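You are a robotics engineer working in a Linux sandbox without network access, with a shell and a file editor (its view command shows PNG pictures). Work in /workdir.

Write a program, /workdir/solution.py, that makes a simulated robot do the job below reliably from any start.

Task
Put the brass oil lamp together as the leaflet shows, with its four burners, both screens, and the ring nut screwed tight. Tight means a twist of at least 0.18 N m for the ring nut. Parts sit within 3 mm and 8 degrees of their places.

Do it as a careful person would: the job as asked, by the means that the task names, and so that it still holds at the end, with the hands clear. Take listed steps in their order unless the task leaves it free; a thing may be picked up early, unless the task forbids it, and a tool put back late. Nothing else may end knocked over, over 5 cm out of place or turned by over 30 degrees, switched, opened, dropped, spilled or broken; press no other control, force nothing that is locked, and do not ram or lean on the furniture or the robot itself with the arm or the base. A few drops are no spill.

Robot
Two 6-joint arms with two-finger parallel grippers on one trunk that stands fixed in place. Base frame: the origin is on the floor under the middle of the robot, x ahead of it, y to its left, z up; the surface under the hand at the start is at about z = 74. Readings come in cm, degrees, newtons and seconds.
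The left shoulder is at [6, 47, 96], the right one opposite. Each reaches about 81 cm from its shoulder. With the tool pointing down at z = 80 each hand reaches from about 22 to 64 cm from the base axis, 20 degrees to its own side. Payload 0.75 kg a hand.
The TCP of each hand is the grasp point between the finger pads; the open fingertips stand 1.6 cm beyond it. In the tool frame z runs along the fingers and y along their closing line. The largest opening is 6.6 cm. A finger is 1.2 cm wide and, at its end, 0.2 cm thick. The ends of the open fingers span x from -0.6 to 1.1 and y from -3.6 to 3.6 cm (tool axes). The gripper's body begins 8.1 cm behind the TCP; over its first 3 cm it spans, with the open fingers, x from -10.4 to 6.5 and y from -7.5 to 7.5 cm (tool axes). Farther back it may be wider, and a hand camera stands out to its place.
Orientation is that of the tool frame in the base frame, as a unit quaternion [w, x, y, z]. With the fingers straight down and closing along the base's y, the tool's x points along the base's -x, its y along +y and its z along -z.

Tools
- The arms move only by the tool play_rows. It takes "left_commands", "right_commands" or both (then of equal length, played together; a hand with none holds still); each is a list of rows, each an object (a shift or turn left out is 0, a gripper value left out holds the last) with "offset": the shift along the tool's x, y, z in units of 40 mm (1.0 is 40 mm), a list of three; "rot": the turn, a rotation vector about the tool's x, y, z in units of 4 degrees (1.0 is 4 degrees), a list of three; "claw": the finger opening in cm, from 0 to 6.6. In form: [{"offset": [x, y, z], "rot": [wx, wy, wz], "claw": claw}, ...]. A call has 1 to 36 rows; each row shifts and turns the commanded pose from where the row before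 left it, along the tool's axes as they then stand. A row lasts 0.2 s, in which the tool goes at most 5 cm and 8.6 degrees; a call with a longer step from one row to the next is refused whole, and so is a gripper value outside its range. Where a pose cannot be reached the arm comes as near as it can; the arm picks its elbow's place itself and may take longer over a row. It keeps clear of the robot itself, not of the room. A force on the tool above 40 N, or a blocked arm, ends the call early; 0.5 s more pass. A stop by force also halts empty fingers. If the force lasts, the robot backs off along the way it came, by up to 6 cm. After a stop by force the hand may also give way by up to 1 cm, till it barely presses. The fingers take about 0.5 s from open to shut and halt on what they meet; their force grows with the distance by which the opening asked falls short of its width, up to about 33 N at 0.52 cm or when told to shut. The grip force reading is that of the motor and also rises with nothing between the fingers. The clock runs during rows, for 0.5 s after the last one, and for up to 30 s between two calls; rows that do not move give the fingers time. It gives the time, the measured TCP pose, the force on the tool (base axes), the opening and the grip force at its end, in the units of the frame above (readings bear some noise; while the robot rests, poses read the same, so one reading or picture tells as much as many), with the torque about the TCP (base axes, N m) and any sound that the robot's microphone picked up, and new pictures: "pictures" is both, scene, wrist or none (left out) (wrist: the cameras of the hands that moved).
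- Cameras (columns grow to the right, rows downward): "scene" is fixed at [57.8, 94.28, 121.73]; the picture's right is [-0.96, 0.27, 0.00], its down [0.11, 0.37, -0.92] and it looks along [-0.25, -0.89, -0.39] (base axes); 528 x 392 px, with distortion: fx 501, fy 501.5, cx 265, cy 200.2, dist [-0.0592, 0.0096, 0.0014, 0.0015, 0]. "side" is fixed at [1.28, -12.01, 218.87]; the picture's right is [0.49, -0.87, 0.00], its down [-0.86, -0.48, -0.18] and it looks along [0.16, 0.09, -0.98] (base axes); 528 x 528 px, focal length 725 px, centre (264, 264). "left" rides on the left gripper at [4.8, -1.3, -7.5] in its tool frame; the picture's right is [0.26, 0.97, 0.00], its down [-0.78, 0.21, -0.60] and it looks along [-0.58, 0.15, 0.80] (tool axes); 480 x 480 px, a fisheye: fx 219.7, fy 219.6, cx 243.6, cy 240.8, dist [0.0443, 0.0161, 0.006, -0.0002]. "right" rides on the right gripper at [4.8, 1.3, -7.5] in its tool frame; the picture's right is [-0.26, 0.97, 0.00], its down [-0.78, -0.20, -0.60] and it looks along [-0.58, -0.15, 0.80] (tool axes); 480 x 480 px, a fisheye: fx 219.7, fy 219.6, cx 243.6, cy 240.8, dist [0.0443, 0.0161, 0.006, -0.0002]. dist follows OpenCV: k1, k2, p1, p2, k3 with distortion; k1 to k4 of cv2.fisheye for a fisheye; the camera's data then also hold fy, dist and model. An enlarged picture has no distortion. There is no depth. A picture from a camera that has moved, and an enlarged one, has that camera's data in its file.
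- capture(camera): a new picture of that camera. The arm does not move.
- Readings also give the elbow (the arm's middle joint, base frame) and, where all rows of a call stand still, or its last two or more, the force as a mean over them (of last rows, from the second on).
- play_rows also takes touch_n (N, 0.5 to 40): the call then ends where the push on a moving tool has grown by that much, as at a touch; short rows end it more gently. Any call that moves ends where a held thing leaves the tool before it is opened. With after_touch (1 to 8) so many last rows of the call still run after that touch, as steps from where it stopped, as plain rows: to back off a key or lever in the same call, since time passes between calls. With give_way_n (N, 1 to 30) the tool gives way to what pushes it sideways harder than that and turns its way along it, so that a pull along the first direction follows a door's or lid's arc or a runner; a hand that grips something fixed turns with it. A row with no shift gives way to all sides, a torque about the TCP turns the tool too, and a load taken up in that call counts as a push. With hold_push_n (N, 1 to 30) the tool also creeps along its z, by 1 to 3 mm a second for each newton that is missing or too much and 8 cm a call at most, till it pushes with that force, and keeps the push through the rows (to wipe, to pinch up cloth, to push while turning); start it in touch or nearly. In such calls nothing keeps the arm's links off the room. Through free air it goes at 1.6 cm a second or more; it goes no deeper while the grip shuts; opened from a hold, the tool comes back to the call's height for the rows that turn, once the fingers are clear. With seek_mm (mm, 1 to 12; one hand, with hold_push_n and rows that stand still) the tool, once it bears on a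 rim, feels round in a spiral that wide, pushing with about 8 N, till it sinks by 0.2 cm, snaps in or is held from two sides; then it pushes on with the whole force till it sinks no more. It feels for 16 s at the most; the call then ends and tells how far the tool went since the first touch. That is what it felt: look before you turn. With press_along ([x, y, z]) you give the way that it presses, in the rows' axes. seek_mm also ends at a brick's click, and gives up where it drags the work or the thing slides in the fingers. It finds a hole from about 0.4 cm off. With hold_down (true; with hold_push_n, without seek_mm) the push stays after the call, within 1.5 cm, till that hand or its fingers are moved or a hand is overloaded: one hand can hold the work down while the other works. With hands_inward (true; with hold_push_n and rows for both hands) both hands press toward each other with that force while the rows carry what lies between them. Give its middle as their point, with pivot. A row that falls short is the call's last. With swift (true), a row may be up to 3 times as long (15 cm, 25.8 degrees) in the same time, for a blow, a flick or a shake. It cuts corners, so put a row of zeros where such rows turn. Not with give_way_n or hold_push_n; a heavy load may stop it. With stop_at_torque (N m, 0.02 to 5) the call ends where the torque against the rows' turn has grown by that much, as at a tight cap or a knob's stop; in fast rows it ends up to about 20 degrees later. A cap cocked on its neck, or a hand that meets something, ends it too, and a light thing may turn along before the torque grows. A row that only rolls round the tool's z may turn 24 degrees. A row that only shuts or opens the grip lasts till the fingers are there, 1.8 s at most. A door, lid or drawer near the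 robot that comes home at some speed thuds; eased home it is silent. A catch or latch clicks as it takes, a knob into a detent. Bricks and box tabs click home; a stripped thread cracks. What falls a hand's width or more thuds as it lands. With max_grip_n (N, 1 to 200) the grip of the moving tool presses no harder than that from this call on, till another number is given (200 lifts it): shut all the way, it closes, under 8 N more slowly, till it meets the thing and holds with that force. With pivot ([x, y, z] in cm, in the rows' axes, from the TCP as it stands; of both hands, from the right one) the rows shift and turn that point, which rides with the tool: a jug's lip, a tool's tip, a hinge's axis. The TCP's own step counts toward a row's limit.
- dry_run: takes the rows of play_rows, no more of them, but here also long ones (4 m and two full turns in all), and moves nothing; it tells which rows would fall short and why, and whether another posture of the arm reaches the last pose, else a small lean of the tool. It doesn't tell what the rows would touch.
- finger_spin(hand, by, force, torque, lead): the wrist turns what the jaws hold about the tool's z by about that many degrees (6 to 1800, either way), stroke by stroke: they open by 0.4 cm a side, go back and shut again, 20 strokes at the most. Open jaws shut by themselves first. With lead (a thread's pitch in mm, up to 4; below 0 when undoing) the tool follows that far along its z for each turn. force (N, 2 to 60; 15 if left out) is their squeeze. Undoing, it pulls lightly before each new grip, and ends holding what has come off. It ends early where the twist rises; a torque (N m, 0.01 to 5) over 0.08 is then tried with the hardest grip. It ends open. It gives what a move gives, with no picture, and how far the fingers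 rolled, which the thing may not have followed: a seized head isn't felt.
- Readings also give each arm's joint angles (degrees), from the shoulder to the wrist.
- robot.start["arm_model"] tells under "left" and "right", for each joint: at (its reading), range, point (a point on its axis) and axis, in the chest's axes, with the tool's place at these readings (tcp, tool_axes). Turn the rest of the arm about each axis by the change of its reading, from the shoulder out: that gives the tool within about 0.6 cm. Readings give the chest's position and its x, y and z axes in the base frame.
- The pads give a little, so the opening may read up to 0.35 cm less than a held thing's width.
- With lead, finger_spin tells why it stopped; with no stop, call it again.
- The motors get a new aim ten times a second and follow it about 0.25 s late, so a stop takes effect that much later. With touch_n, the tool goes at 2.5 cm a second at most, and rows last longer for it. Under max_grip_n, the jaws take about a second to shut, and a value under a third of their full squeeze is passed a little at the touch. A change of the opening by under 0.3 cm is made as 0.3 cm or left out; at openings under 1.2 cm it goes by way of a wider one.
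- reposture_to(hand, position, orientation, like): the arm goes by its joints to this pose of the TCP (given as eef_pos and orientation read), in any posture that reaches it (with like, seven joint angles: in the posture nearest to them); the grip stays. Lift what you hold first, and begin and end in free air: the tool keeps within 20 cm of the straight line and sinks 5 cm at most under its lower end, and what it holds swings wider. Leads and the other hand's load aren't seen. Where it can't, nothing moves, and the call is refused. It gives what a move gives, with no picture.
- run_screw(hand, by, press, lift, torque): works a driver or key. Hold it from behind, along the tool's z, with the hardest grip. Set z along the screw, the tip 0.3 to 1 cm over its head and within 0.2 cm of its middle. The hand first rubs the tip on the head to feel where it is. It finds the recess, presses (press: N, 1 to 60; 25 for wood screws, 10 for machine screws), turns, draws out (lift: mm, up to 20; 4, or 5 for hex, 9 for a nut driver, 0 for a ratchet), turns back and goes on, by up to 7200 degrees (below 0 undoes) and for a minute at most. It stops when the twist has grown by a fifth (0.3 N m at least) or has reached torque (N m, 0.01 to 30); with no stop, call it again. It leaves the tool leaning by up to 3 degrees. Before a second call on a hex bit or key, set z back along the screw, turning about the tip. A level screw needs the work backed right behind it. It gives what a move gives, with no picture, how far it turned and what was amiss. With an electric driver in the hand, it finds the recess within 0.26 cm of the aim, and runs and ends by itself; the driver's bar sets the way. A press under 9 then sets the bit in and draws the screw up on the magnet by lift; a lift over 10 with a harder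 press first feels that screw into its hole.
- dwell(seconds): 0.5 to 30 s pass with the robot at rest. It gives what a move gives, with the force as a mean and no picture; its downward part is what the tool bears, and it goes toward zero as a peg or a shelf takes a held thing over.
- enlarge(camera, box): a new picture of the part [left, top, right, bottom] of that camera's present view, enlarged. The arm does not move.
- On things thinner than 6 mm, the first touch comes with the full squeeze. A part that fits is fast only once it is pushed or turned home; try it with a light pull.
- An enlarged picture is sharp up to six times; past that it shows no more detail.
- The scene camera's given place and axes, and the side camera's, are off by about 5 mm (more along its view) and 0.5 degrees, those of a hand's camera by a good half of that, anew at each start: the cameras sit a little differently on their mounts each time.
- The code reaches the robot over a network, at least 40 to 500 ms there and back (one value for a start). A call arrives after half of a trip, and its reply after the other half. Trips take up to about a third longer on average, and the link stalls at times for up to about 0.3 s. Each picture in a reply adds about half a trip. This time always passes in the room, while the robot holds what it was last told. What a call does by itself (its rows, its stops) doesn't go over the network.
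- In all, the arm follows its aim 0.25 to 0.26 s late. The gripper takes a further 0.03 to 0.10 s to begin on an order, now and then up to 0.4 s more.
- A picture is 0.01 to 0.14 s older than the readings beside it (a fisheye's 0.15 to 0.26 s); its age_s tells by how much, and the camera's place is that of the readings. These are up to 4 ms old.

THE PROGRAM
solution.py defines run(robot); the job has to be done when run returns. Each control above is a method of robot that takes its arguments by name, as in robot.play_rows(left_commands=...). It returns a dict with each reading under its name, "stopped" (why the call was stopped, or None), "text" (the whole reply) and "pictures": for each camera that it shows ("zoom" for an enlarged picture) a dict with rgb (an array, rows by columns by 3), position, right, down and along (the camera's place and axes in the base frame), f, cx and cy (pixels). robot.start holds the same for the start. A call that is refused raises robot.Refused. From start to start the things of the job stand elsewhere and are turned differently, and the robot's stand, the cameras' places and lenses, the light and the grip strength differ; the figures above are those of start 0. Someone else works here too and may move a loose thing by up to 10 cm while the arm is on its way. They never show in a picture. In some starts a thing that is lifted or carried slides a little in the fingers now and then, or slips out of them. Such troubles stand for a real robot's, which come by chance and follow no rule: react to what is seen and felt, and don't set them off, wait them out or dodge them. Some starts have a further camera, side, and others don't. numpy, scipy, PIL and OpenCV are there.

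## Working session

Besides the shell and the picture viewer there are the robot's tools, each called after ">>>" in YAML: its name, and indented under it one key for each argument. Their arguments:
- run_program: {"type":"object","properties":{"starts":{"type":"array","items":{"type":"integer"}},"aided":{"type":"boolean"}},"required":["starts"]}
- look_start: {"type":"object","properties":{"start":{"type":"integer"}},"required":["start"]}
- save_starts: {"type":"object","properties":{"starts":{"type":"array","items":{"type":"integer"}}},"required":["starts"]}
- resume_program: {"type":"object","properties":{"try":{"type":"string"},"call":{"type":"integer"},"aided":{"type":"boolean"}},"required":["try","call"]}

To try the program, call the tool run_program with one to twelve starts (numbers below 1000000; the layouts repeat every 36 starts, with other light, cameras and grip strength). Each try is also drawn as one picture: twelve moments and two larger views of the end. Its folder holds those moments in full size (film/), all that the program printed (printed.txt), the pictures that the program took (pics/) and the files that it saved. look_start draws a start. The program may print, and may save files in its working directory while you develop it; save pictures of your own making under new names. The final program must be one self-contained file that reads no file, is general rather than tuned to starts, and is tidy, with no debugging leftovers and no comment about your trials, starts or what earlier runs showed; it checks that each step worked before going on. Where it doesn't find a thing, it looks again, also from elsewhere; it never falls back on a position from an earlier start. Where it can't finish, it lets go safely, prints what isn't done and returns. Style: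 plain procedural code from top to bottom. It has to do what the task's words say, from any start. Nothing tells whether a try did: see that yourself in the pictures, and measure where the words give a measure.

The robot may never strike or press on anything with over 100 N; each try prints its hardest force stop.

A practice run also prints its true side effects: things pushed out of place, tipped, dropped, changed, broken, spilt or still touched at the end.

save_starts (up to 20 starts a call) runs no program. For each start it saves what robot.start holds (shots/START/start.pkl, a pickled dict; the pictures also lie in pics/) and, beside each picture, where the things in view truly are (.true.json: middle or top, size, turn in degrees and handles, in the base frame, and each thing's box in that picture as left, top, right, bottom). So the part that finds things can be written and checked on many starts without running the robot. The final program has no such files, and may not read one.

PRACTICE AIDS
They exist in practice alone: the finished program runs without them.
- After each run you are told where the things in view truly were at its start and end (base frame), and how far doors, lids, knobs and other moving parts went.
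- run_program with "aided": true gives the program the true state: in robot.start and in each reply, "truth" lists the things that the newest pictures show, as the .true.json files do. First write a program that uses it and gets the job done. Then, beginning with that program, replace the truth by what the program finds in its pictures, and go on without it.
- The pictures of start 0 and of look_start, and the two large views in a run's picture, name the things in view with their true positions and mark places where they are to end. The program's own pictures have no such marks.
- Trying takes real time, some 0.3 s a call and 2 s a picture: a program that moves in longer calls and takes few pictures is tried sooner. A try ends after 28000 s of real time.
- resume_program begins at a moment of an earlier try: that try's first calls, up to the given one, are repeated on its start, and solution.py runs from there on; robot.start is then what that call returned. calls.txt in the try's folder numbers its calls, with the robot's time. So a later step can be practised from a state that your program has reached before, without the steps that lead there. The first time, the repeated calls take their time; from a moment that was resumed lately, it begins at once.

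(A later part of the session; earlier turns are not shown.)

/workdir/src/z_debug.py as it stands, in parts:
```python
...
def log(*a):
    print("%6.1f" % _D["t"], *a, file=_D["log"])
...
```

```bash
cd /workdir; cat > dev/lu.sh <<'E'
#!/bin/bash
# lu.sh run nth : the insert before the nth trouble, compactly
f=/workdir/runs/$1/log.txt; n=$(grep -n "== TROUBLE" $f | sed -n "${2:-1}p" | cut -d: -f1)
m=$(head -$n $f | grep -n "> insert" | tail -1 | cut -d: -f1)
sed -n "$m,${n}p" $f | grep -v -- "   -> " | sed -e 's/^ *[0-9.]* *//' -e 's/call [0-9]* //' -e 's/  */ /g' -e 's/ F \[.*//' -e 's/^fit \(f[0-9]*\) pic [0-9]* \(.\)[a-z]* /\1\2 /' | awk '{ if ($0 ~ /^f[0-9]/) printf "%s | ", $0; else print }' | cut -c1-${W:-330}
E
chmod +x dev/lu.sh; dev/lu.sh 028_start3 | head -70
```

```text
> insert right stem
> watch left False
move left [ 35.38 21.83 100.76] az -75 tilt 40 miss [-0.03 0.04 -0.09] 0.3
> check_lamp left
f074l foot: e0.79 f0.98 s1.3 n329 | f075l stem: e0.73 f0.69 s4.7 n237 BAD | f076l stem: e0.73 f0.68 s1.4 n236 | f077r stem: e0.60 f0.92 s0.5 n317 | f078l foot: e0.75 f0.98 s1.3 n73 | f079r foot: e0.84 f1.00 s0.4 n33 | compare stem 0.305
move right [ 35.31 12.57 103.88] az 18 tilt 63 miss [-0.04 0.3 2.07] 1.2
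f080l stem: e0.72 f0.69 s5.5 n258 BAD | f081l stem: e0.74 f0.71 s1.5 n259 | f082r stem: e0.75 f0.82 s1.2 n185 | f083l foot: e0.74 f0.97 s1.1 n83 | f084r foot: e0.83 f1.00 s0.6 n38 | compare stem 0.070
move right [ 36.21 12.47 103.08] az 18 tilt 56 miss [0.08 0.05 2.03] 1.2
f085l stem: e0.73 f0.71 s0.6 n140 | f086r stem: e0.71 f0.74 s0.3 n335 | f087l foot: e0.73 f0.97 s1.0 n88 | f088r foot: e0.84 f1.00 s0.7 n57 | compare stem 0.046
move right [ 36.32 12.62 101.92] az 18 tilt 55 miss [0.17 0.19 1.27] 0.8
f089l stem: e0.69 f0.68 s0.6 n158 | f090r stem: e0.70 f0.72 s0.3 n191 | f091l foot: e0.71 f0.98 s0.6 n98 | f092r foot: e0.84 f1.00 s0.1 n64 | compare stem 0.038
off stem [ 0.26 0.24 20.17] [ 0.46 -0.63 -0.03]
move right [ 36.39 12.43 103.39] az 17 tilt 55 miss [0.25 0.01 1.69] 0.9
f093l stem: e0.73 f0.70 s2.0 n138 | f094r stem: e0.72 f0.74 s0.8 n314 | f095l foot: e0.73 f0.97 s1.5 n85 | f096r foot: e0.85 f1.00 s2.0 n54 | compare stem 0.041
move right [ 36.34 12.55 103.28] az 18 tilt 56 miss [0.17 0.15 2.22] 1.6
f097l stem: e0.74 f0.72 s1.2 n131 | f098r stem: e0.72 f0.73 s0.2 n322 | f099l foot: e0.72 f0.97 s1.0 n85 | f100r foot: e0.84 f1.00 s0.2 n54 | compare stem 0.043
move right [ 36.19 12.61 102.25] az 18 tilt 55 miss [0. 0.19 1.61] 1.1
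f101l stem: e0.69 f0.70 s0.6 n154 | f102r stem: e0.70 f0.73 s0.4 n188 | f103l foot: e0.71 f0.98 s1.0 n94 | f104r foot: e0.84 f1.00 s0.5 n63 | compare stem 0.038
off stem [ 0.07 0.24 20.53] [ 0.81 -0.54 0.46]
move right [ 36.33 12.49 104.03] az 18 tilt 56 miss [0.16 0.08 2.34] 1.7
f105l stem: e0.72 f0.71 s0.5 n255 | f106r stem: e0.75 f0.82 s0.4 n185 | f107l foot: e0.75 f0.97 s1.0 n81 | f108r foot: e0.83 f0.99 s1.5 n48 | compare stem 0.048
move right [ 36.43 12.51 103.54] az 18 tilt 56 miss [0.26 0.11 2.5 ] 1.9
f109l stem: e0.74 f0.72 s0.6 n256 | f110r stem: e0.72 f0.73 s0.2 n311 | f111l foot: e0.71 f0.97 s1.1 n84 | f112r foot: e0.83 f1.00 s0.3 n51 | compare stem 0.044
move right [ 36.3 12.55 102.33] az 18 tilt 55 miss [0.1 0.14 1.69] 1.1
f113l stem: e0.69 f0.67 s1.4 n154 | f114r stem: e0.70 f0.72 s0.4 n185 | f115l foot: e0.70 f0.98 s0.8 n93 | f116r foot: e0.85 f1.00 s2.3 n61 | compare stem 0.037
off stem [ 0.21 0.22 20.56] [ 0.74 -0.66 0.38]
move right [ 36.35 12.31 103.66] az 18 tilt 55 miss [ 0.16 -0.08 1.96] 1.2
f117l stem: e0.74 f0.72 s0.6 n249 | f118r stem: e0.71 f0.74 s0.4 n311 | f119l foot: e0.74 f0.98 s1.0 n84 | f120r foot: e0.83 f0.99 s0.3 n52 | compare stem 0.042
move right [ 36.29 12.56 102.96] az 18 tilt 55 miss [0.09 0.16 1.91] 1.2
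f121l stem: e0.70 f0.70 s5.3 n163 BAD | f122l stem: e0.70 f0.71 s1.2 n164 | f123r stem: e0.71 f0.77 s2.2 n328 | f124l foot: e0.72 f0.97 s0.8 n88 | f125r foot: e0.85 f1.00 s0.2 n57 | compare stem 0.050
move right [ 36.28 12.49 103.48] az 19 tilt 55 miss [0.1 0.12 2.44] 1.5
f126l stem: e0.71 f0.69 s0.6 n167 | f127r stem: e0.72 f0.78 s1.1 n320 | f128l foot: e0.72 f0.97 s0.8 n87 | f129r foot: e0.83 f1.00 s0.2 n55 | compare stem 0.045
off stem [ 0.17 0.23 21.33] [ 1.04 -1.03 0.16]
move right [ 36.3 12.39 104.31] az 19 tilt 56 miss [0.11 0.03 2.22] 1.6
f130l stem: e0.71 f0.71 s0.5 n297 | f131r stem: e0.73 f0.80 s0.7 n291 | f132l foot: e0.74 f0.97 s1.0 n79 | f133r foot: e0.84 f1.00 s0.4 n47 | compare stem 0.046
move right [ 36.29 12.52 103.36] az 19 tilt 55 miss [0.11 0.16 1.91] 1.3
f134l stem: e0.70 f0.72 s0.3 n164 | f135r stem: e0.72 f0.77 s0.6 n324 | f136l foot: e0.72 f0.98 s0.5 n89 | f137r foot: e0.85 f1.00 s0.3 n56 | compare stem 0.041
move right [ 36.37 12.5 103.05] az 19 tilt 55 miss [0.18 0.14 2.01] 1.4
f138l stem: e0.70 f0.71 s0.4 n171 | f139r stem: e0.71 f0.77 s0.4 n330 | f140l foot: e0.69 f0.97 s0.6 n90 | f141r foot: e0.84 f1.00 s0.6 n57 | compare stem 0.039
off stem [ 0.3 0.25 20.93] [ 0.97 -1.1 0.22]
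move right [ 36.34 12.4 104.03] az 19 tilt 55 miss [0.14 0.05 1.93] 1.3
f142l stem: e0.71 f0.71 s0.5 n308 | f143r stem: e0.72 f0.77 s0.5 n308 | f144l foot: e0.73 f0.97 s0.9 n82 | f145r foot: e0.83 f1.00 s0.1 n51 | compare stem 0.042
move right [ 36.43 12.45 103.71] az 19 tilt 56 miss [0.23 0.09 2.26] 1.7
f146l stem: e0.71 f0.70 s0.7 n160 | f147r stem: e0.73 f0.78 s0.5 n307 | f148l foot: e0.73 f0.97 s0.6 n85 | f149r foot: e0.84 f0.99 s0.3 n52 | compare stem 0.041
move right [ 36.35 12.53 103.36] az 19 tilt 55 miss [0.15 0.18 2.31] 1.7
f150l stem: e0.69 f0.71 s0.3 n168 | f151r stem: e0.72 f0.78 s0.4 n326 | f152l foot: e0.73 f0.97 s0.6 n88 | f153r foot: e0.83 f1.00 s0.5 n54 | compare stem 0.041
off stem [ 0.25 0.31 21.23] [ 1.33 -1.03 0.07]
move right [ 36.29 12.37 104.04] az 19 tilt 55 miss [0.09 0.02 1.94] 1.3
f154l stem: e0.71 f0.73 s0.6 n304 | f155r stem: e0.73 f0.79 s0.4 n307 | f156l foot: e0.72 f0.97 s0.7 n83 | f157r foot: e0.82 f1.00 s0.4 n50 | compare stem 0.042
move right [ 36.34 12.44 103.32] az 19 tilt 55 miss [0.14 0.1 1.87] 1.2
f158l stem: e0.71 f0.72 s0.3 n171 | f159r stem: e0.72 f0.78 s0.3 n330 | f160l foot: e0.70 f0.98 s0.7 n88 | f161r foot: e0.84 f1.00 s0.5 n56 | compare stem 0.039
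move right [ 36.4 12.43 103.39] az 19 tilt 56 miss [0.21 0.08 2.33] 1.8
f162l stem: e0.70 f0.70 s0.6 n164 | f163r stem: e0.72 f0.78 s0.4 n320 | f164l foot: e0.72 f0.98 s0.6 n88 | f165r foot: e0.84 f1.00 s0.3 n56 | compare stem 0.039
off stem [ 0.3 0.22 21.24] [ 1.42 -1.17 -0.12]
< insert TROUBLE the stem can't be lined up
< move TROUBLE the stem can't be lined up
== TROUBLE the stem can't be lined up
```

```bash
cd /workdir; f=runs/028_start3/log.txt; n=$(grep -n "> insert" $f | head -1 | cut -d: -f1); head -$n $f | grep "move right\|> \|jaws" | grep -v -- "-> [a-z]" | tail -52 | cut -c1-130; grep -n "" runs/028_start3/calls.txt | sed -n '150,156p' | cut -c1-200
```

```text
  53.2   move right call 46 [ 35.95 -13.06 106.09] az 10 tilt 15 miss [-0.05 -0.04  0.09] 0.2 F [-5.8, -8.4, -3.5] w 6.59
  53.2 > scan right
  59.4   move right call 54 [ 30.   -41.95 105.94] az -1 tilt 10 miss [ 0.01  0.08 -0.05] 0.1 F [7.5, 2.9, 2.5] w 6.59
  64.4 > scan left
  76.9   move right call 64 [ 49.98 -32.99 107.01] az 105 tilt 25 miss [-0.03  0.01  0.02] 0.3 F [-13.9, -0.9, -6.8] w 6.59
  76.9 > scan right
  76.9 > move stem
  76.9 > grasp stem
 102.5   move right call 72 [33.2  10.78 84.14] az 60 tilt 20 miss [0.09 0.05 0.18] 0.3 F [-5.7, -12.9, 2.6] w 5.59
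 104.7   move right call 74 [32.96 10.72 81.52] az 60 tilt 20 miss [-0.03 -0.04 -0.05] 0.2 F [-1.2, -0.7, 3.1] w 5.59
 106.3   move right call 75 [32.92 10.74 79.46] az 61 tilt 20 miss [-0.07 -0.01 -0.11] 0.3 F [-0.5, 0.0, 4.0] w 5.59
 108.0   move right call 77 [32.89 10.64 77.93] az 60 tilt 20 miss [-0.08 -0.13 -0.15] 0.5 F [-4.3, -9.0, 3.9] w 5.59
 109.3   move right call 79 [33.01 10.77 77.52] az 59 tilt 20 miss [ 0.04 -0.01  0.05] 0.4 F [-0.5, -2.8, 3.8] w 5.59
 110.3   move right call 80 [32.92 10.82 77.14] az 60 tilt 20 miss [-0.04  0.04  0.01] 0.1 F [-1.6, -3.5, 3.7] w 5.59
 111.8   jaws right 0 -> 3.51 22.8 [-6.5, -13.8, 4.3]
 114.3   move right call 82 [32.98 10.78 81.1 ] az 60 tilt 20 miss [ 0.08  0.08 -0.  ] 0.1 F [4.8, 10.9, -7.7] w 3.51
 118.1   move right call 84 [30.27 -4.52 81.09] az 40 tilt 20 miss [-0.03 -0.04 -0.02] 0.0 F [-1.3, 0.1, 3.3] w 3.51
 118.1 > set_down right stem
 120.5   move right call 86 [30.3  -4.55 79.1 ] az 40 tilt 20 miss [ 0.   -0.06  0.  ] 0.2 F [0.5, -1.6, 1.8] w 3.51
 122.3   move right call 87 [30.31 -4.5  77.93] az 40 tilt 20 miss [ 0.01 -0.02  0.03] 0.2 F [0.9, 0.0, 3.2] w 3.51
 123.7   move right call 88 [30.32 -4.49 77.09] az 40 tilt 20 miss [ 0.02 -0.   -0.  ] 0.2 F [-1.1, -2.0, 5.1] w 3.51
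 123.7 > let_go right stem
 125.2   jaws right 4.58 -> 4.62 0.1 [2.2, 2.6, 1.0]
 127.2   move right call 90 [29.42 -5.35 80.87] az 40 tilt 20 miss [ 0.08  0.04 -0.01] 0.4 F [5.2, 8.6, -5.5] w 4.62
 127.2 > slide_foot
 127.2 > grasp foot
 142.5   move right call 92 [45.09  1.49 85.57] az 15 tilt 55 miss [-0.   -0.03  0.09] 0.2 F [-4.9, -10.2, 4.0] w 2.81
 144.5   move right call 94 [46.9   2.31 84.1 ] az 15 tilt 55 miss [-0.07  0.04  0.06] 0.3 F [-6.3, -10.8, 2.9] w 2.81
 146.3   move right call 95 [48.55  2.73 82.86] az 15 tilt 55 miss [ 0.    0.04 -0.03] 0.2 F [-6.8, -11.9, 4.3] w 2.81
 148.0   move right call 97 [49.79  3.06 82.08] az 15 tilt 55 miss [0.09 0.07 0.05] 0.2 F [-4.1, -3.0, 3.0] w 2.81
 149.6   move right call 99 [50.14  3.08 81.67] az 15 tilt 55 miss [-0.07 -0.03 -0.02] 0.4 F [-8.0, -11.5, 4.4] w 2.81
 150.6   move right call 100 [50.47  3.08 81.5 ] az 15 tilt 55 miss [-0.01 -0.11  0.02] 0.2 F [-8.3, -11.9, 3.9] w 2.81
 151.6   jaws right 0 -> 0.73 21.7 [-8.2, -11.9, 4.1]
 159.4   move right call 102 [35.84 12.47 81.65] az 13 tilt 55 miss [ 1.83 -0.85  0.13] 2.1 F [1.0, -22.9, 4.8] w 0.7
 159.4 > let_go right foot
 161.0   jaws right 1.78 -> 1.81 0.0 [2.0, 6.8, -1.6]
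 163.2   move right call 104 [32.73 11.9  84.02] az 13 tilt 55 miss [0.09 0.17 0.12] 0.2 F [4.5, 19.1, -7.2] w 1.81
 163.2 > move stem
 163.2 > grasp stem
 181.3   move right call 106 [29.58 -4.56 83.71] az -0 tilt 55 miss [-0.07 -0.02 -0.18] 0.3 F [-0.1, 1.2, 3.4] w 5.62
 183.5   move right call 108 [29.66 -4.3  81.34] az 0 tilt 55 miss [ 0.04  0.15 -0.01] 0.2 F [-1.8, -8.0, 4.3] w 5.62
 185.1   move right call 109 [29.62 -4.38 79.45] az 0 tilt 55 miss [0.   0.07 0.11] 0.4 F [-1.8, -6.1, 4.8] w 5.62
 187.1   move right call 111 [29.65 -4.25 78.64] az 0 tilt 55 miss [0.02 0.19 0.8 ] 0.6 F [-1.9, -9.8, 6.5] w 5.62
 188.4   move right call 113 [29.65 -4.25 78.64] az 0 tilt 55 miss [0.03 0.2  1.39] 0.5 F [-0.6, -8.8, 5.4] w 5.62
 189.7   move right call 114 [29.68 -4.16 78.61] az 1 tilt 55 miss [0.06 0.29 1.72] 0.9 F [-2.0, -6.8, 6.0] w 5.62
 191.3   move right call 115 [29.71 -3.98 78.63] az 1 tilt 55 miss [0.09 0.47 1.73] 1.6 F [-2.7, -7.7, 7.1] w 5.62
 192.9   move right call 116 [29.76 -3.86 78.71] az 1 tilt 55 miss [0.14 0.58 1.81] 1.6 F [0.2, -6.0, 5.3] w 5.62
 194.5   move right call 117 [29.8  -3.8  78.68] az 1 tilt 55 miss [0.18 0.64 1.78] 1.5 F [-1.4, -4.9, 5.2] w 5.62
 196.0   jaws right 0 -> 3.16 21.7 [1.6, 2.1, 2.1]
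 198.4   move right call 119 [29.92 -3.52 84.12] az 2 tilt 56 miss [0.07 0.2  1.38] 0.9 F [2.1, 10.2, -8.3] w 3.16
 203.7   move right call 121 [ 35.75  12.37 105.22] az 20 tilt 60 miss [0.01 0.09 2.41] 1.2 F [-6.2, -18.8, -4.7] w 2.92
 203.7 > insert right stem
150:150 229.8 s enlarge
151:151 230.0 s enlarge
152:152 232.5 s play_rows
153:153 232.6 s enlarge
154:154 232.8 s enlarge
155:155 234.5 s play_rows
156:156 234.6 s enlarge
```

```bash
cd /workdir; W=260 dev/lu.sh 028_start12 | head -32; echo ......; W=260 dev/lu.sh 027_start12 4 | head -34
```

```text
> insert right nut
> watch left False
move left [ 35.65 6.62 102.62] az -90 tilt 40 miss [-0.1 0.12 0.04] 0.4
> check_lamp left
f627l font: e0.66 f1.00 s1.0 n104 | f628l spacer: e0.73 f0.98 s1.2 n156 | f629l foot: e0.73 f0.98 s1.6 n144 | f630l nut: e0.49 f0.62 s1.8 n213 BAD | f631l nut: e0.63 f0.81 s4.2 n153 | f632r nut: e0.64 f0.82 s0.6 n217 | f633l spacer: e0.76 f0.97 s2.3 n210 | f63
move right [34.74 -6.9 98.93] az -14 tilt 96 miss [ 0.95 -0.33 -0.95] 1.3
f637l nut: e0.48 f0.58 s2.1 n117 BAD | f638l nut: e0.53 f0.74 s2.7 n87 | f639r nut: e0.63 f0.80 s0.4 n245 | f640l spacer: e0.76 f0.97 s1.5 n238 | f641r spacer: e0.79 f1.00 s1.1 n216 | f642l foot: e0.76 f1.00 s0.4 n56 | f643r foot: e0.81 f1.00 s0.4 n43 | compar
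move right [34.41 -6.94 98.73] az -14 tilt 96 miss [ 0.62 -0.36 -0.5 ] 1.4
f644l nut: e0.48 f0.59 s1.6 n121 BAD | f645l nut: e0.54 f0.75 s2.7 n87 | f646r nut: e0.63 f0.80 s0.3 n258 | f647l spacer: e0.75 f0.96 s0.6 n247 | f648r spacer: e0.79 f0.99 s0.5 n226 | f649l foot: e0.69 f1.00 s0.4 n40 | f650r foot: e0.80 f1.00 s0.2 n23 | compar
move right [34.41 -6.99 98.69] az -14 tilt 95 miss [ 0.62 -0.41 -0.13] 1.4
f651l nut: e0.49 f0.61 s1.6 n121 BAD | f652l nut: e0.52 f0.75 s2.9 n89 | f653r nut: e0.64 f0.80 s0.2 n257 | f654l spacer: e0.74 f0.97 s1.2 n249 | f655r spacer: e0.78 f0.99 s0.7 n220 | f656l foot: e0.74 f1.00 s0.3 n39 | f657r foot: e0.80 f1.00 s0.1 n23 | compar
off nut [ 0.65 -0.34 0.94] [ 1.29 -0.37 -0.52]
move right [34.48 -7.03 99.26] az -14 tilt 95 miss [ 0.7 -0.45 -0.62] 1.1
f658l nut: e0.46 f0.58 s1.8 n111 BAD | f659l nut: e0.59 f0.81 s4.4 n162 | f660r nut: e0.62 f0.78 s0.2 n245 | f661l spacer: e0.76 f0.97 s0.7 n237 | f662r spacer: e0.79 f1.00 s0.7 n206 | f663l foot: e0.78 f1.00 s0.2 n53 | f664r foot: e0.81 f1.00 s0.6 n42 | compa
move right [34.45 -6.99 98.96] az -14 tilt 95 miss [ 0.68 -0.41 -0.27] 1.3
f665l nut: e0.45 f0.58 s1.7 n116 BAD | f666l nut: e0.53 f0.73 s3.0 n81 | f667r nut: e0.63 f0.79 s0.2 n250 | f668l spacer: e0.75 f0.97 s0.4 n240 | f669r spacer: e0.79 f1.00 s0.4 n113 | f670l foot: e0.79 f1.00 s0.2 n56 | f671r foot: e0.79 f1.00 s0.4 n35 | compar
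move right [34.43 -6.89 98.33] az -14 tilt 95 miss [ 0.65 -0.31 -0.5 ] 1.0
f672l nut: e0.48 f0.64 s1.2 n126 | f673r nut: e0.63 f0.82 s0.4 n269 | f674l spacer: e0.75 f0.96 s0.7 n260 | f675r spacer: e0.77 f0.99 s0.4 n109 | f676l foot: e0.77 f1.00 s0.2 n29 | f677r foot: e0.72 f1.00 s0.2 n16 | compare nut 0.036
off nut [ 0.61 -0.28 0.62] [ 0.75 -0.03 -0.97]
move right [34.51 -6.91 99.23] az -13 tilt 96 miss [ 0.71 -0.34 -0.64] 0.8
f678l nut: e0.47 f0.60 s1.6 n114 BAD | f679l nut: e0.61 f0.81 s4.4 n83 | f680r nut: e0.62 f0.78 s0.4 n246 | f681l spacer: e0.76 f0.97 s0.8 n230 | f682r spacer: e0.79 f1.00 s0.8 n225 | f683l foot: e0.78 f1.00 s0.5 n54 | f684r foot: e0.81 f1.00 s0.3 n43 | compar
move right [34.43 -7.04 99.16] az -14 tilt 95 miss [ 0.63 -0.47 -0.07] 1.7
f685l nut: e0.46 f0.59 s1.3 n118 BAD | f686l nut: e0.61 f0.81 s4.4 n164 | f687r nut: e0.63 f0.81 s0.3 n246 | f688l spacer: e0.76 f0.97 s0.2 n234 | f689r spacer: e0.79 f1.00 s0.8 n224 | f690l foot: e0.79 f1.00 s0.2 n53 | f691r foot: e0.81 f1.00 s0.5 n42 | compa
move right [34.42 -6.9 98.37] az -14 tilt 96 miss [ 0.63 -0.33 -0.46] 1.1
f692l nut: e0.50 f0.65 s0.8 n130 | f693r nut: e0.64 f0.82 s0.2 n268 | f694l spacer: e0.76 f0.96 s0.3 n255 | f695r spacer: e0.78 f0.99 s0.4 n109 | f696l foot: e0.78 f1.00 s0.1 n29 | f697r foot: e0.74 f1.00 s0.1 n16 | compare nut 0.034
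off nut [ 0.62 -0.28 0.63] [ 0.92 -0.24 -0.68]
move right [34.43 -7.03 99.44] az -13 tilt 96 miss [ 0.64 -0.46 -0.43] 1.2
f698l nut: e0.47 f0.62 s1.3 n117 BAD | f699l nut: e0.61 f0.81 s4.8 n165 BAD | f700r nut: e0.63 f0.78 s0.2 n240 | f701l spacer: e0.75 f0.97 s0.8 n229 | f702r spacer: e0.79 f1.00 s0.6 n216 | f703l foot: e0.75 f1.00 s0.4 n51 | f704r foot: e0.81 f1.00 s0.4 n40 | c
move right [34.46 -6.87 98.73] az -14 tilt 96 miss [ 0.67 -0.3 -0.49] 1.3
f705l nut: e0.49 f0.62 s1.6 n124 | f706r nut: e0.63 f0.79 s0.4 n258 | f707l spacer: e0.76 f0.97 s0.5 n245 | f708r spacer: e0.79 f0.99 s1.4 n224 | f709l foot: e0.78 f1.00 s0.2 n44 | f710r foot: e0.74 f1.00 s0.4 n24 | compare nut 0.035
move right [34.43 -6.9 98.67] az -14 tilt 96 miss [ 0.64 -0.33 -0.14] 1.5
f711l nut: e0.48 f0.65 s1.1 n128 | f712r nut: e0.64 f0.81 s0.5 n257 | f713l spacer: e0.75 f0.97 s0.5 n247 | f714r spacer: e0.79 f0.99 s0.7 n112 | f715l foot: e0.74 f1.00 s0.2 n39 | f716r foot: e0.79 f1.00 s0.2 n20 | compare nut 0.032
......
> insert right burner 1
> watch left False
move left [39.04 13.17 93.96] az -105 tilt 40 miss [-0.04 0. -0.09] 0.2
> check_lamp left
f424l font: e0.70 f0.96 s0.9 n213 | f425l foot: e0.77 f0.99 s0.6 n122 | f426l burner 1: e0.67 f0.95 s0.5 n104 | f427r burner 1: e0.71 f0.87 s0.2 n267 | f428l font: e0.70 f0.94 s1.2 n252 | f429r font: e0.62 f0.97 s0.7 n234 | compare burner 1 0.046
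move right [35.11 0.97 91.01] az 7 tilt 5 miss [0.28 0.29 0.01] 0.5
f430l burner 1: e0.66 f0.96 s1.0 n110 | f431r burner 1: e0.69 f0.88 s0.4 n284 | f432l font: e0.68 f0.95 s0.7 n189 | f433r font: e0.61 f1.00 s0.9 n221 | compare burner 1 0.035
move right [35.02 0.95 90.52] az 5 tilt 5 miss [0.19 0.25 0.16] 0.4
f434l burner 1: e0.66 f0.97 s0.4 n109 | f435r burner 1: e0.68 f0.88 s0.2 n294 | f436l font: e0.68 f0.94 s0.8 n183 | f437r font: e0.58 f1.00 s0.5 n212 | compare burner 1 0.031
move right [35.05 1.01 90.31] az 8 tilt 6 miss [0.23 0.31 0.34] 0.9
f438l burner 1: e0.68 f0.98 s0.4 n109 | f439r burner 1: e0.68 f0.87 s0.2 n295 | f440l font: e0.65 f0.95 s0.4 n175 | f441r font: e0.58 f1.00 s0.6 n211 | compare burner 1 0.030
off burner 1 [0.25 0.36 1.79] [ 0.62 -0.6 0.15]
move right [34.82 0.86 91.26] az 5 tilt 5 miss [-0.01 0.16 0.24] 0.3
f442l burner 1: e0.68 f0.95 s0.8 n115 | f443r burner 1: e0.68 f0.87 s0.4 n290 | f444l font: e0.66 f0.93 s0.3 n187 | f445r font: e0.58 f1.00 s1.1 n221 | compare burner 1 0.036
move right [34.94 0.88 90.47] az 8 tilt 5 miss [0.13 0.19 0.1 ] 0.6
f446l burner 1: e0.68 f0.98 s0.7 n108 | f447r burner 1: e0.67 f0.88 s0.3 n301 | f448l font: e0.67 f0.95 s0.3 n182 | f449r font: e0.59 f1.00 s1.1 n209 | compare burner 1 0.030
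move right [34.9 0.76 89.8 ] az 1 tilt 5 miss [ 0.08 0.06 -0.17] 0.2
f450l burner 1: e0.65 f0.97 s0.4 n107 | f451r burner 1: e0.67 f0.88 s0.2 n314 | f452l font: e0.66 f0.94 s0.6 n174 | f453r font: e0.57 f1.00 s0.5 n184 | compare burner 1 0.027
off burner 1 [0.08 0.06 1.3 ] [-0.07 0.07 -0.12]
> lower right burner 1
move right [35.02 0.94 89.47] az 7 tilt 6 miss [0.2 0.25 0.45] 0.8
f454l burner 1: e0.63 f0.96 s0.3 n89 | f455r burner 1: e0.67 f0.89 s0.2 n161 | f456l font: e0.64 f0.94 s4.4 n166 | f457r font: e0.56 f1.00 s1.5 n179 | compare burner 1 0.027
off burner 1 [0.22 0.26 0.97] [ 0.57 -0.57 0.2 ]
move right [35.08 1.08 89.41] az 12 tilt 6 miss [0.25 0.38 0.9 ] 1.4
f458l burner 1: e0.62 f0.98 s0.9 n84 | f459r burner 1: e0.65 f0.88 s1.0 n161 | f460l font: e0.64 f0.96 s4.4 n164 | f461r font: e0.55 f1.00 s1.8 n176 | compare burner 1 0.027
off burner 1 [0.26 0.39 0.96] [ 1.21 -0.74 0.19]
off burner 1 [0.26 0.39 0.96] [ 1.21 -0.74 0.19]
move right [35.07 1.25 91.29] az 13 tilt 6 miss [0.02 0.2 0.22] 0.1
> watch left False
move left [39.16 13.22 94.12] az -105 tilt 40 miss [ 0.01 -0.03 0.1 ] 0.1
> check_lamp left
f462l font: e0.71 f0.93 s0.8 n207 | f463l foot: e0.77 f0.99 s0.4 n119 | f464l burner 1: e0.67 f0.95 s1.2 n115 | f465r burner 1: e0.69 f0.86 s0.4 n278 | f466l font: e0.68 f0.93 s1.0 n180 | f467r font: e0.60 f0.99 s1.4 n220 | compare burner 1 0.039
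move right [35.02 0.8 91.48] az 7 tilt 5 miss [0.22 0.17 0.54] 0.5
f468l burner 1: e0.68 f0.95 s0.9 n110 | f469r burner 1: e0.68 f0.87 s0.5 n279 | f470l font: e0.69 f0.94 s0.8 n184 | f471r font: e0.59 f1.00 s1.6 n226 | compare burner 1 0.037
```

```bash
cd /workdir/src; wc -l *.py; cat build.sh; cat a_geometry.py
```

```text
   256 a_geometry.py
   125 b_filter.py
   344 c_vision.py
   235 d_motion.py
   208 e_survey.py
   292 f_plan.py
   399 g_handle.py
   108 h_main.py
    44 x_cal.py
    24 x_fr.py
    13 x_hand.py
    14 x_j1.py
    21 x_j2.py
     7 x_run.py
     7 x_survey.py
    17 x_t1.py
    72 x_t2.py
   114 z_debug.py
  2300 total
#!/bin/bash
cd /workdir/src; cat [a-h]_*.py > /workdir/solution.py
if [ -n "$1" ]; then cat z_debug.py $1 >> /workdir/solution.py; fi
python -c "import ast;ast.parse(open('/workdir/solution.py').read())"; wc -l /workdir/solution.py
"""Puts the brass oil lamp together with two arms and their hand cameras.

Lengths are in cm and angles in radians unless degrees are named. Poses are 4 x 4 matrices.
One Kalman filter holds the arms' joint offsets, the camera mounts and the pose of every part;
it is fed by fitting the parts' outlines to the edges in enlarged pictures.
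"""
import cv2
import numpy as np
from scipy.spatial.transform import Rotation

TABLE = 74.0
HANDS = ("left", "right")
OTHER = {"left": "right", "right": "left"}
OPEN = 6.6


class Trouble(Exception):
    """A step did not work out."""


# ---------------------------------------------------------------- poses

def rot_x(a):
    return np.array([[1, 0, 0], [0, np.cos(a), -np.sin(a)], [0, np.sin(a), np.cos(a)]])


def rot_y(a):
    return np.array([[np.cos(a), 0, np.sin(a)], [0, 1, 0], [-np.sin(a), 0, np.cos(a)]])


def rot_z(a):
    return np.array([[np.cos(a), -np.sin(a), 0], [np.sin(a), np.cos(a), 0], [0, 0, 1]])


def rotation(vector):
    return cv2.Rodrigues(np.array(vector, float))[0]


def rotation_vector(matrix):
    return Rotation.from_matrix(matrix).as_rotvec()


def frame(position=(0, 0, 0), axes=np.eye(3)):
    pose = np.eye(4)
    pose[:3, :3], pose[:3, 3] = axes, position
    return pose


def inverse(pose):
    return frame(-pose[:3, :3].T @ pose[:3, 3], pose[:3, :3].T)


def apply(pose, points):
    return np.asarray(points) @ pose[:3, :3].T + pose[:3, 3]


def nudged(pose, twist):
    """The pose shifted by twist[:3] and turned about its own origin by twist[3:]."""
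    return frame(pose[:3, 3] + twist[:3], rotation(twist[3:]) @ pose[:3, :3])


def difference(to, start):
    return np.r_[to[:3, 3] - start[:3, 3], rotation_vector(to[:3, :3] @ start[:3, :3].T)]


def raised(pose, height):
    return frame(pose[:3, 3] + (0, 0, height), pose[:3, :3])


def turned(degrees):
    return frame(axes=rot_z(np.radians(degrees)))


def pointing(azimuth, tilt):
    """Tool axes that lean by tilt degrees from straight down toward the azimuth, the jaws level."""
    return rot_z(np.radians(azimuth)) @ rot_y(np.pi - np.radians(tilt))


def heading(vector):
    return np.degrees(np.arctan2(vector[1], vector[0]))


def angle_between(a, b):
    return np.degrees(np.arccos(np.clip(unit(a) @ unit(b), -1, 1)))


def unit(vectors):
    return vectors / (np.linalg.norm(vectors, axis=-1, keepdims=True) + 1e-12)


def length(vector):
    return float(np.linalg.norm(vector))


# ---------------------------------------------------------------- arms

SHOULDER = {"left": np.array([6.0, 47, 96]), "right": np.array([6.0, -47, 96])}
UPPER_ARM, FOREARM, WRIST_TO_TCP, ELBOW_BEND = 30.59, 30.0, 19.97, np.radians(11.31)
LOWEST = np.radians([-150, -100, 20, -150, 12, -171])
HIGHEST = np.radians([150, 69.3, 170, 150, 123, 171])


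def arm_frames(hand, q):
    """The frames of the six joints, and last that of the tool."""
    waist = rot_z(q[0])
    elbow = SHOULDER[hand] + waist @ rot_y(q[1] + ELBOW_BEND)[:, 2] * UPPER_ARM
    forearm = waist @ rot_y(q[1] + q[2])
    wrist = elbow + forearm[:, 2] * FOREARM
    rolled = forearm @ rot_z(q[3])
    tool = rolled @ rot_y(q[4]) @ rot_z(q[5])
    points = np.array([SHOULDER[hand], SHOULDER[hand], elbow, elbow, wrist, wrist])
    axes = np.array([waist[:, 2], waist[:, 1], waist[:, 1], forearm[:, 2], rolled[:, 1], tool[:, 2]])
    return points, axes, frame(wrist + tool[:, 2] * WRIST_TO_TCP, tool)


def forward(hand, q):
    return arm_frames(hand, q)[2]


def solve_joints(hand, tool):
    """Joint angles for a tool pose, or None if the wrist is too far away."""
    wrist = tool[:3, 3] - tool[:3, 2] * WRIST_TO_TCP - SHOULDER[hand]
    reach = length(wrist)
    if not 5 < reach < UPPER_ARM + FOREARM:
        return None
    waist = np.arctan2(wrist[1], wrist[0])
    at_shoulder = np.arccos((UPPER_ARM ** 2 + reach ** 2 - FOREARM ** 2) / (2 * UPPER_ARM * reach))
    at_elbow = np.arccos((UPPER_ARM ** 2 + FOREARM ** 2 - reach ** 2) / (2 * UPPER_ARM * FOREARM))
    shoulder = np.arctan2(np.hypot(wrist[0], wrist[1]), wrist[2]) - at_shoulder - ELBOW_BEND
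    elbow = np.pi - at_elbow + ELBOW_BEND
    rest = (rot_z(waist) @ rot_y(shoulder + elbow)).T @ tool[:3, :3]
    return np.array([waist, shoulder, elbow, np.arctan2(rest[1, 2], rest[0, 2]),
                     np.arccos(np.clip(rest[2, 2], -1, 1)), np.arctan2(rest[2, 1], -rest[2, 0])])


# ---------------------------------------------------------------- shapes

def lathe(profile, sides=32, at=(0, 0, 0)):
    angles = np.arange(sides) * 2 * np.pi / sides
    return np.array([np.c_[r * np.cos(angles), r * np.sin(angles), np.full(sides, z)] for r, z in profile]) + at


def bored(profile, sides=32):
    """A turned part with the hole for the lamp's rod."""
    return lathe([(0.44, 1), (0.44, 0), *profile, (0.44, profile[-1][1]), (0.44, 1)], sides)


def prism(sections):
    """Rectangles (x0, x1, y0, y1) stacked at heights z."""
    return np.array([[(x1, y1, z), (x0, y1, z), (x0, y0, z), (x1, y0, z)] for x0, x1, y0, y1, z in sections], float)


def block(x0, x1, y0, y1, z0, z1):
    x, y = (x0 + x1) / 2, (y0 + y1) / 2
    return prism([(x, x, y, y, z0), (x0, x1, y0, y1, z0), (x0, x1, y0, y1, z1), (x, x, y, y, z1)])


def beam(sections):
    """A bar along x with sections (x, half width, bottom, top)."""
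    return np.array([[(x, w, low), (x, w, high), (x, -w, high), (x, -w, low)] for x, w, low, high in sections], float)


def copies(solids, count):
    return [solid @ rot_z(2 * np.pi * k / count).T for k in range(count) for solid in solids]


def mesh(*solids):
    """Quads, edges and surface points of solids that are given as stacked rings."""
    vertices, faces, edges, beside = [], [], [], []
    for rings in solids:
        count, n = rings.shape[:2]
        first_vertex, first_face = len(vertices), len(faces)
        closed = np.allclose(rings[0], rings[-1])
        vertices += list(rings.reshape(-1, 3))
        for i in range(count - 1):
            for j in range(n):
                a, b, face = first_vertex + i * n + j, first_vertex + i * n + (j + 1) % n, first_face + i * n + j
                faces.append((a, b, b + n, a + n))
                edges.append((a, a + n))
                beside.append((face, first_face + i * n + (j - 1) % n))
                if i or closed:
                    edges.append((a, b))
                    beside.append((face, first_face + (i - 1) % (count - 1) * n + j))
    vertices, faces, edges, beside = map(np.array, (vertices, faces, edges, beside))
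    quads = vertices[faces]
    areas = np.cross(quads[:, 2] - quads[:, 0], quads[:, 3] - quads[:, 1]) / 2
    normals, sizes = unit(areas), np.cumsum(np.linalg.norm(areas, axis=1))
    chosen = quads[np.searchsorted(sizes, np.linspace(0, sizes[-1], 402)[1:-1])]
    s, t = (np.arange(400)[:, None] * k % 1 for k in (0.755, 0.570))
    cloud = (chosen[:, 0] * (1 - s) + chosen[:, 1] * s) * (1 - t) + (chosen[:, 3] * (1 - s) + chosen[:, 2] * s) * t
    middle = (vertices.max(0) + vertices.min(0)) / 2
    return {"vertices": vertices, "faces": faces, "edges": edges, "beside": beside, "normals": normals,
            "centres": quads.mean(1), "sharp": (normals[beside[:, 0]] * normals[beside[:, 1]]).sum(1) < 0.7,
            "cloud": cloud, "middle": middle, "radius": np.linalg.norm(vertices - middle, axis=1).max()}


ROD_TOP, SOCKET_RADIUS, SLOT_RADIUS = 21.1, 6.2, 7.5
SCREEN_HALF = [(0.8, 1.65), (2.0, 2.2), (2.8, 4.0), (2.7, 6.0), (1.4, 6.95)]
SCREEN_RIM = np.array(SCREEN_HALF + [(0, 7.3)] + [(-x, z) for x, z in SCREEN_HALF[::-1]])
SHAPES = {
    "foot": mesh(lathe([(0, 0), (6.2, 0), (6.2, 0.55), (1.6, 1.75), (1.6, 2.55), (0.39, 2.55)], 48),
                 lathe([(0.39, 2.55), (0.39, 8), (0.39, 14), (0.39, 20.65), (0.19, ROD_TOP), (0, ROD_TOP)], 16)),
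    "stem": mesh(bored([(1.5, 0), (1.5, 0.39), (1.05, 0.75), (1.58, 1.29), (1.79, 1.84), (1.65, 2.6),
                        (0.83, 3.84), (1.39, 4.2), (1.39, 4.5)])),
    "dish": mesh(bored([(5.95, 0), (7.59, 0.9), (7.59, 1.1), (5.9, 0.3), (1.4, 0.3), (1.4, 0.4), (1.2, 0.6),
                        (1.2, 2.2), (1.4, 2.4)], 48)),
    "font": mesh(bored([(1.6, 0), (2.79, 0.66), (3.3, 2.05), (2.88, 2.92), (2.2, 3.3), (2.2, 4.2)]),
                 *copies([lathe([(0, 1.78), (0.95, 1.78), (0.95, 3.1), (0.5, 3.1), (0.5, 2), (0, 2)], 20,
                                (SOCKET_RADIUS, 0, 0)),
                          beam([(2.4, 0.95, 0.77, 2.68), (5.45, 0.7, 1.61, 2.81)])], 4)),
    "lid": mesh(bored([(2.4, 0), (2.4, 0.8), (2.2, 1.14), (1.56, 1.56), (0.8, 1.75), (0.5, 1.8)])),
    "bracket": mesh(bored([(1.2, 0), (1.2, 1.5)]),
                    *copies([prism([(-a, a, -b, b, z) for a, b, z in [(0, 0, 0), (0.58, 1.18, 0), (0.58, 1.18, 1.41),
                                    (0.26, 0.86, 1.41), (0.26, 0.86, 0.3), (0, 0, 0.3)]]) + (SLOT_RADIUS, 0, 0),
                             beam([(1.1, 0.45, 0.05, 0.98), (6.92, 0.45, 0.05, 0.98)])], 2)),
    "spacer": mesh(bored([(1.1, 0), (1.1, 0.29), (0.9, 0.58), (1.39, 0.9), (1.39, 1.8), (0.9, 2.12),
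                          (1.1, 2.41), (1.1, 2.7)])),
    "nut": mesh(lathe([(0, 1), (0.38, 1), (0.38, 0.2), (0.59, 0), (1.2, 0), (1.2, 1.5), (0.58, 2.08), (0, 2.08)], 12),
                lathe([(1.77 + 0.345 * np.cos(a), 0.345 * np.sin(a)) for a in np.linspace(0, 2 * np.pi, 13)], 28)
                @ rot_x(np.pi / 2).T + (0, 0, 3.9)),
    "burner": mesh(lathe([(0, 0), (0.29, 0), (0.46, 0.2), (0.46, 1.1), (0.8, 1.1), (0.8, 2.2), (0.45, 2.5),
                          (0.26, 2.5), (0.26, 3.08), (0.18, 3.2), (0, 3.2)], 24)),
    "screen": mesh(np.array([np.insert((SCREEN_RIM - (0, 4.5)) * k + (0, 4.5), 1, y, axis=1)
                             for y, k in [(0.15, 0), (0.15, 1), (-0.15, 1), (-0.15, 0)]]),
                   block(-0.8, 0.8, -0.19, 0.19, 0, 2.2),
                   lathe([(0, -0.2), (0.8, -0.2), (0.8, 0.2), (0, 0.2)], 16) @ rot_x(np.pi / 2).T + (0, 0, 4.6)),
    "holder": mesh(block(-5.75, 5.75, -9.25, 9.25, 0, 1.7)),
    "leaflet": mesh(prism([(x, x + 0.3, -21, 21, z) for x, z in [(0, 0), (6, 8.8), (12, 17.6), (18, 26.5)]])),
}
ROUND = ("foot", "stem", "dish", "lid", "spacer", "burner")
SYMMETRY = {"font": 90, "bracket": 180, "nut": 180, "screen": 180}   # degrees after which the others look the same
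COLOURS = {"lid": "copper", "screen": "screen", "holder": "wood", "leaflet": "paper", "fingers": "dark"}
SECOND_COLOURS = {"burner": "wick", "lid": "wood"}   # colours that a part also has, or seems to have at a grazing angle

# A finger as sections (x0, x1, inner face, outer face, z) in the tool frame, and the rest of the hand as boxes.
FINGER = [(-2.4, 2.2, 0.8, 2.9, -8.1), (-2.7, 3.1, 0.75, 2.9, -6.1), (-2.5, 3.0, 0.68, 2.9, -5.3),
          (-2.13, 2.0, 0.56, 2.67, -4.0), (-0.11, 0.89, -0.01, 0.17, 1.6), (0.39, 0.39, 0.08, 0.08, 1.6)]
HAND_BOXES = [(-2.2, 2.2, -7.5, 7.5, -11, -8.1), (2, 6.5, -2.5, 2.5, -10, -7.3), (-10.2, -2, -2.4, 2.4, -11, -9.3),
              (-11.5, -2, -2.4, 2.4, -15, -11), (-3.8, 3.3, -3.3, 3.3, -23, -8.5)]


def fingers(width, sections):
    one = prism([(x0, x1, width / 2 + y0, width / 2 + y1, z) for x0, x1, y0, y1, z in sections])
    return [one, (one * (1, -1, 1))[:, ::-1]]


def kind(name):
    return name.split()[0]


def upright(pose):
    return pose[2, 2] > 0.9


def bottom(part, pose):
    return apply(pose, SHAPES[part]["vertices"])[:, 2].min()
```

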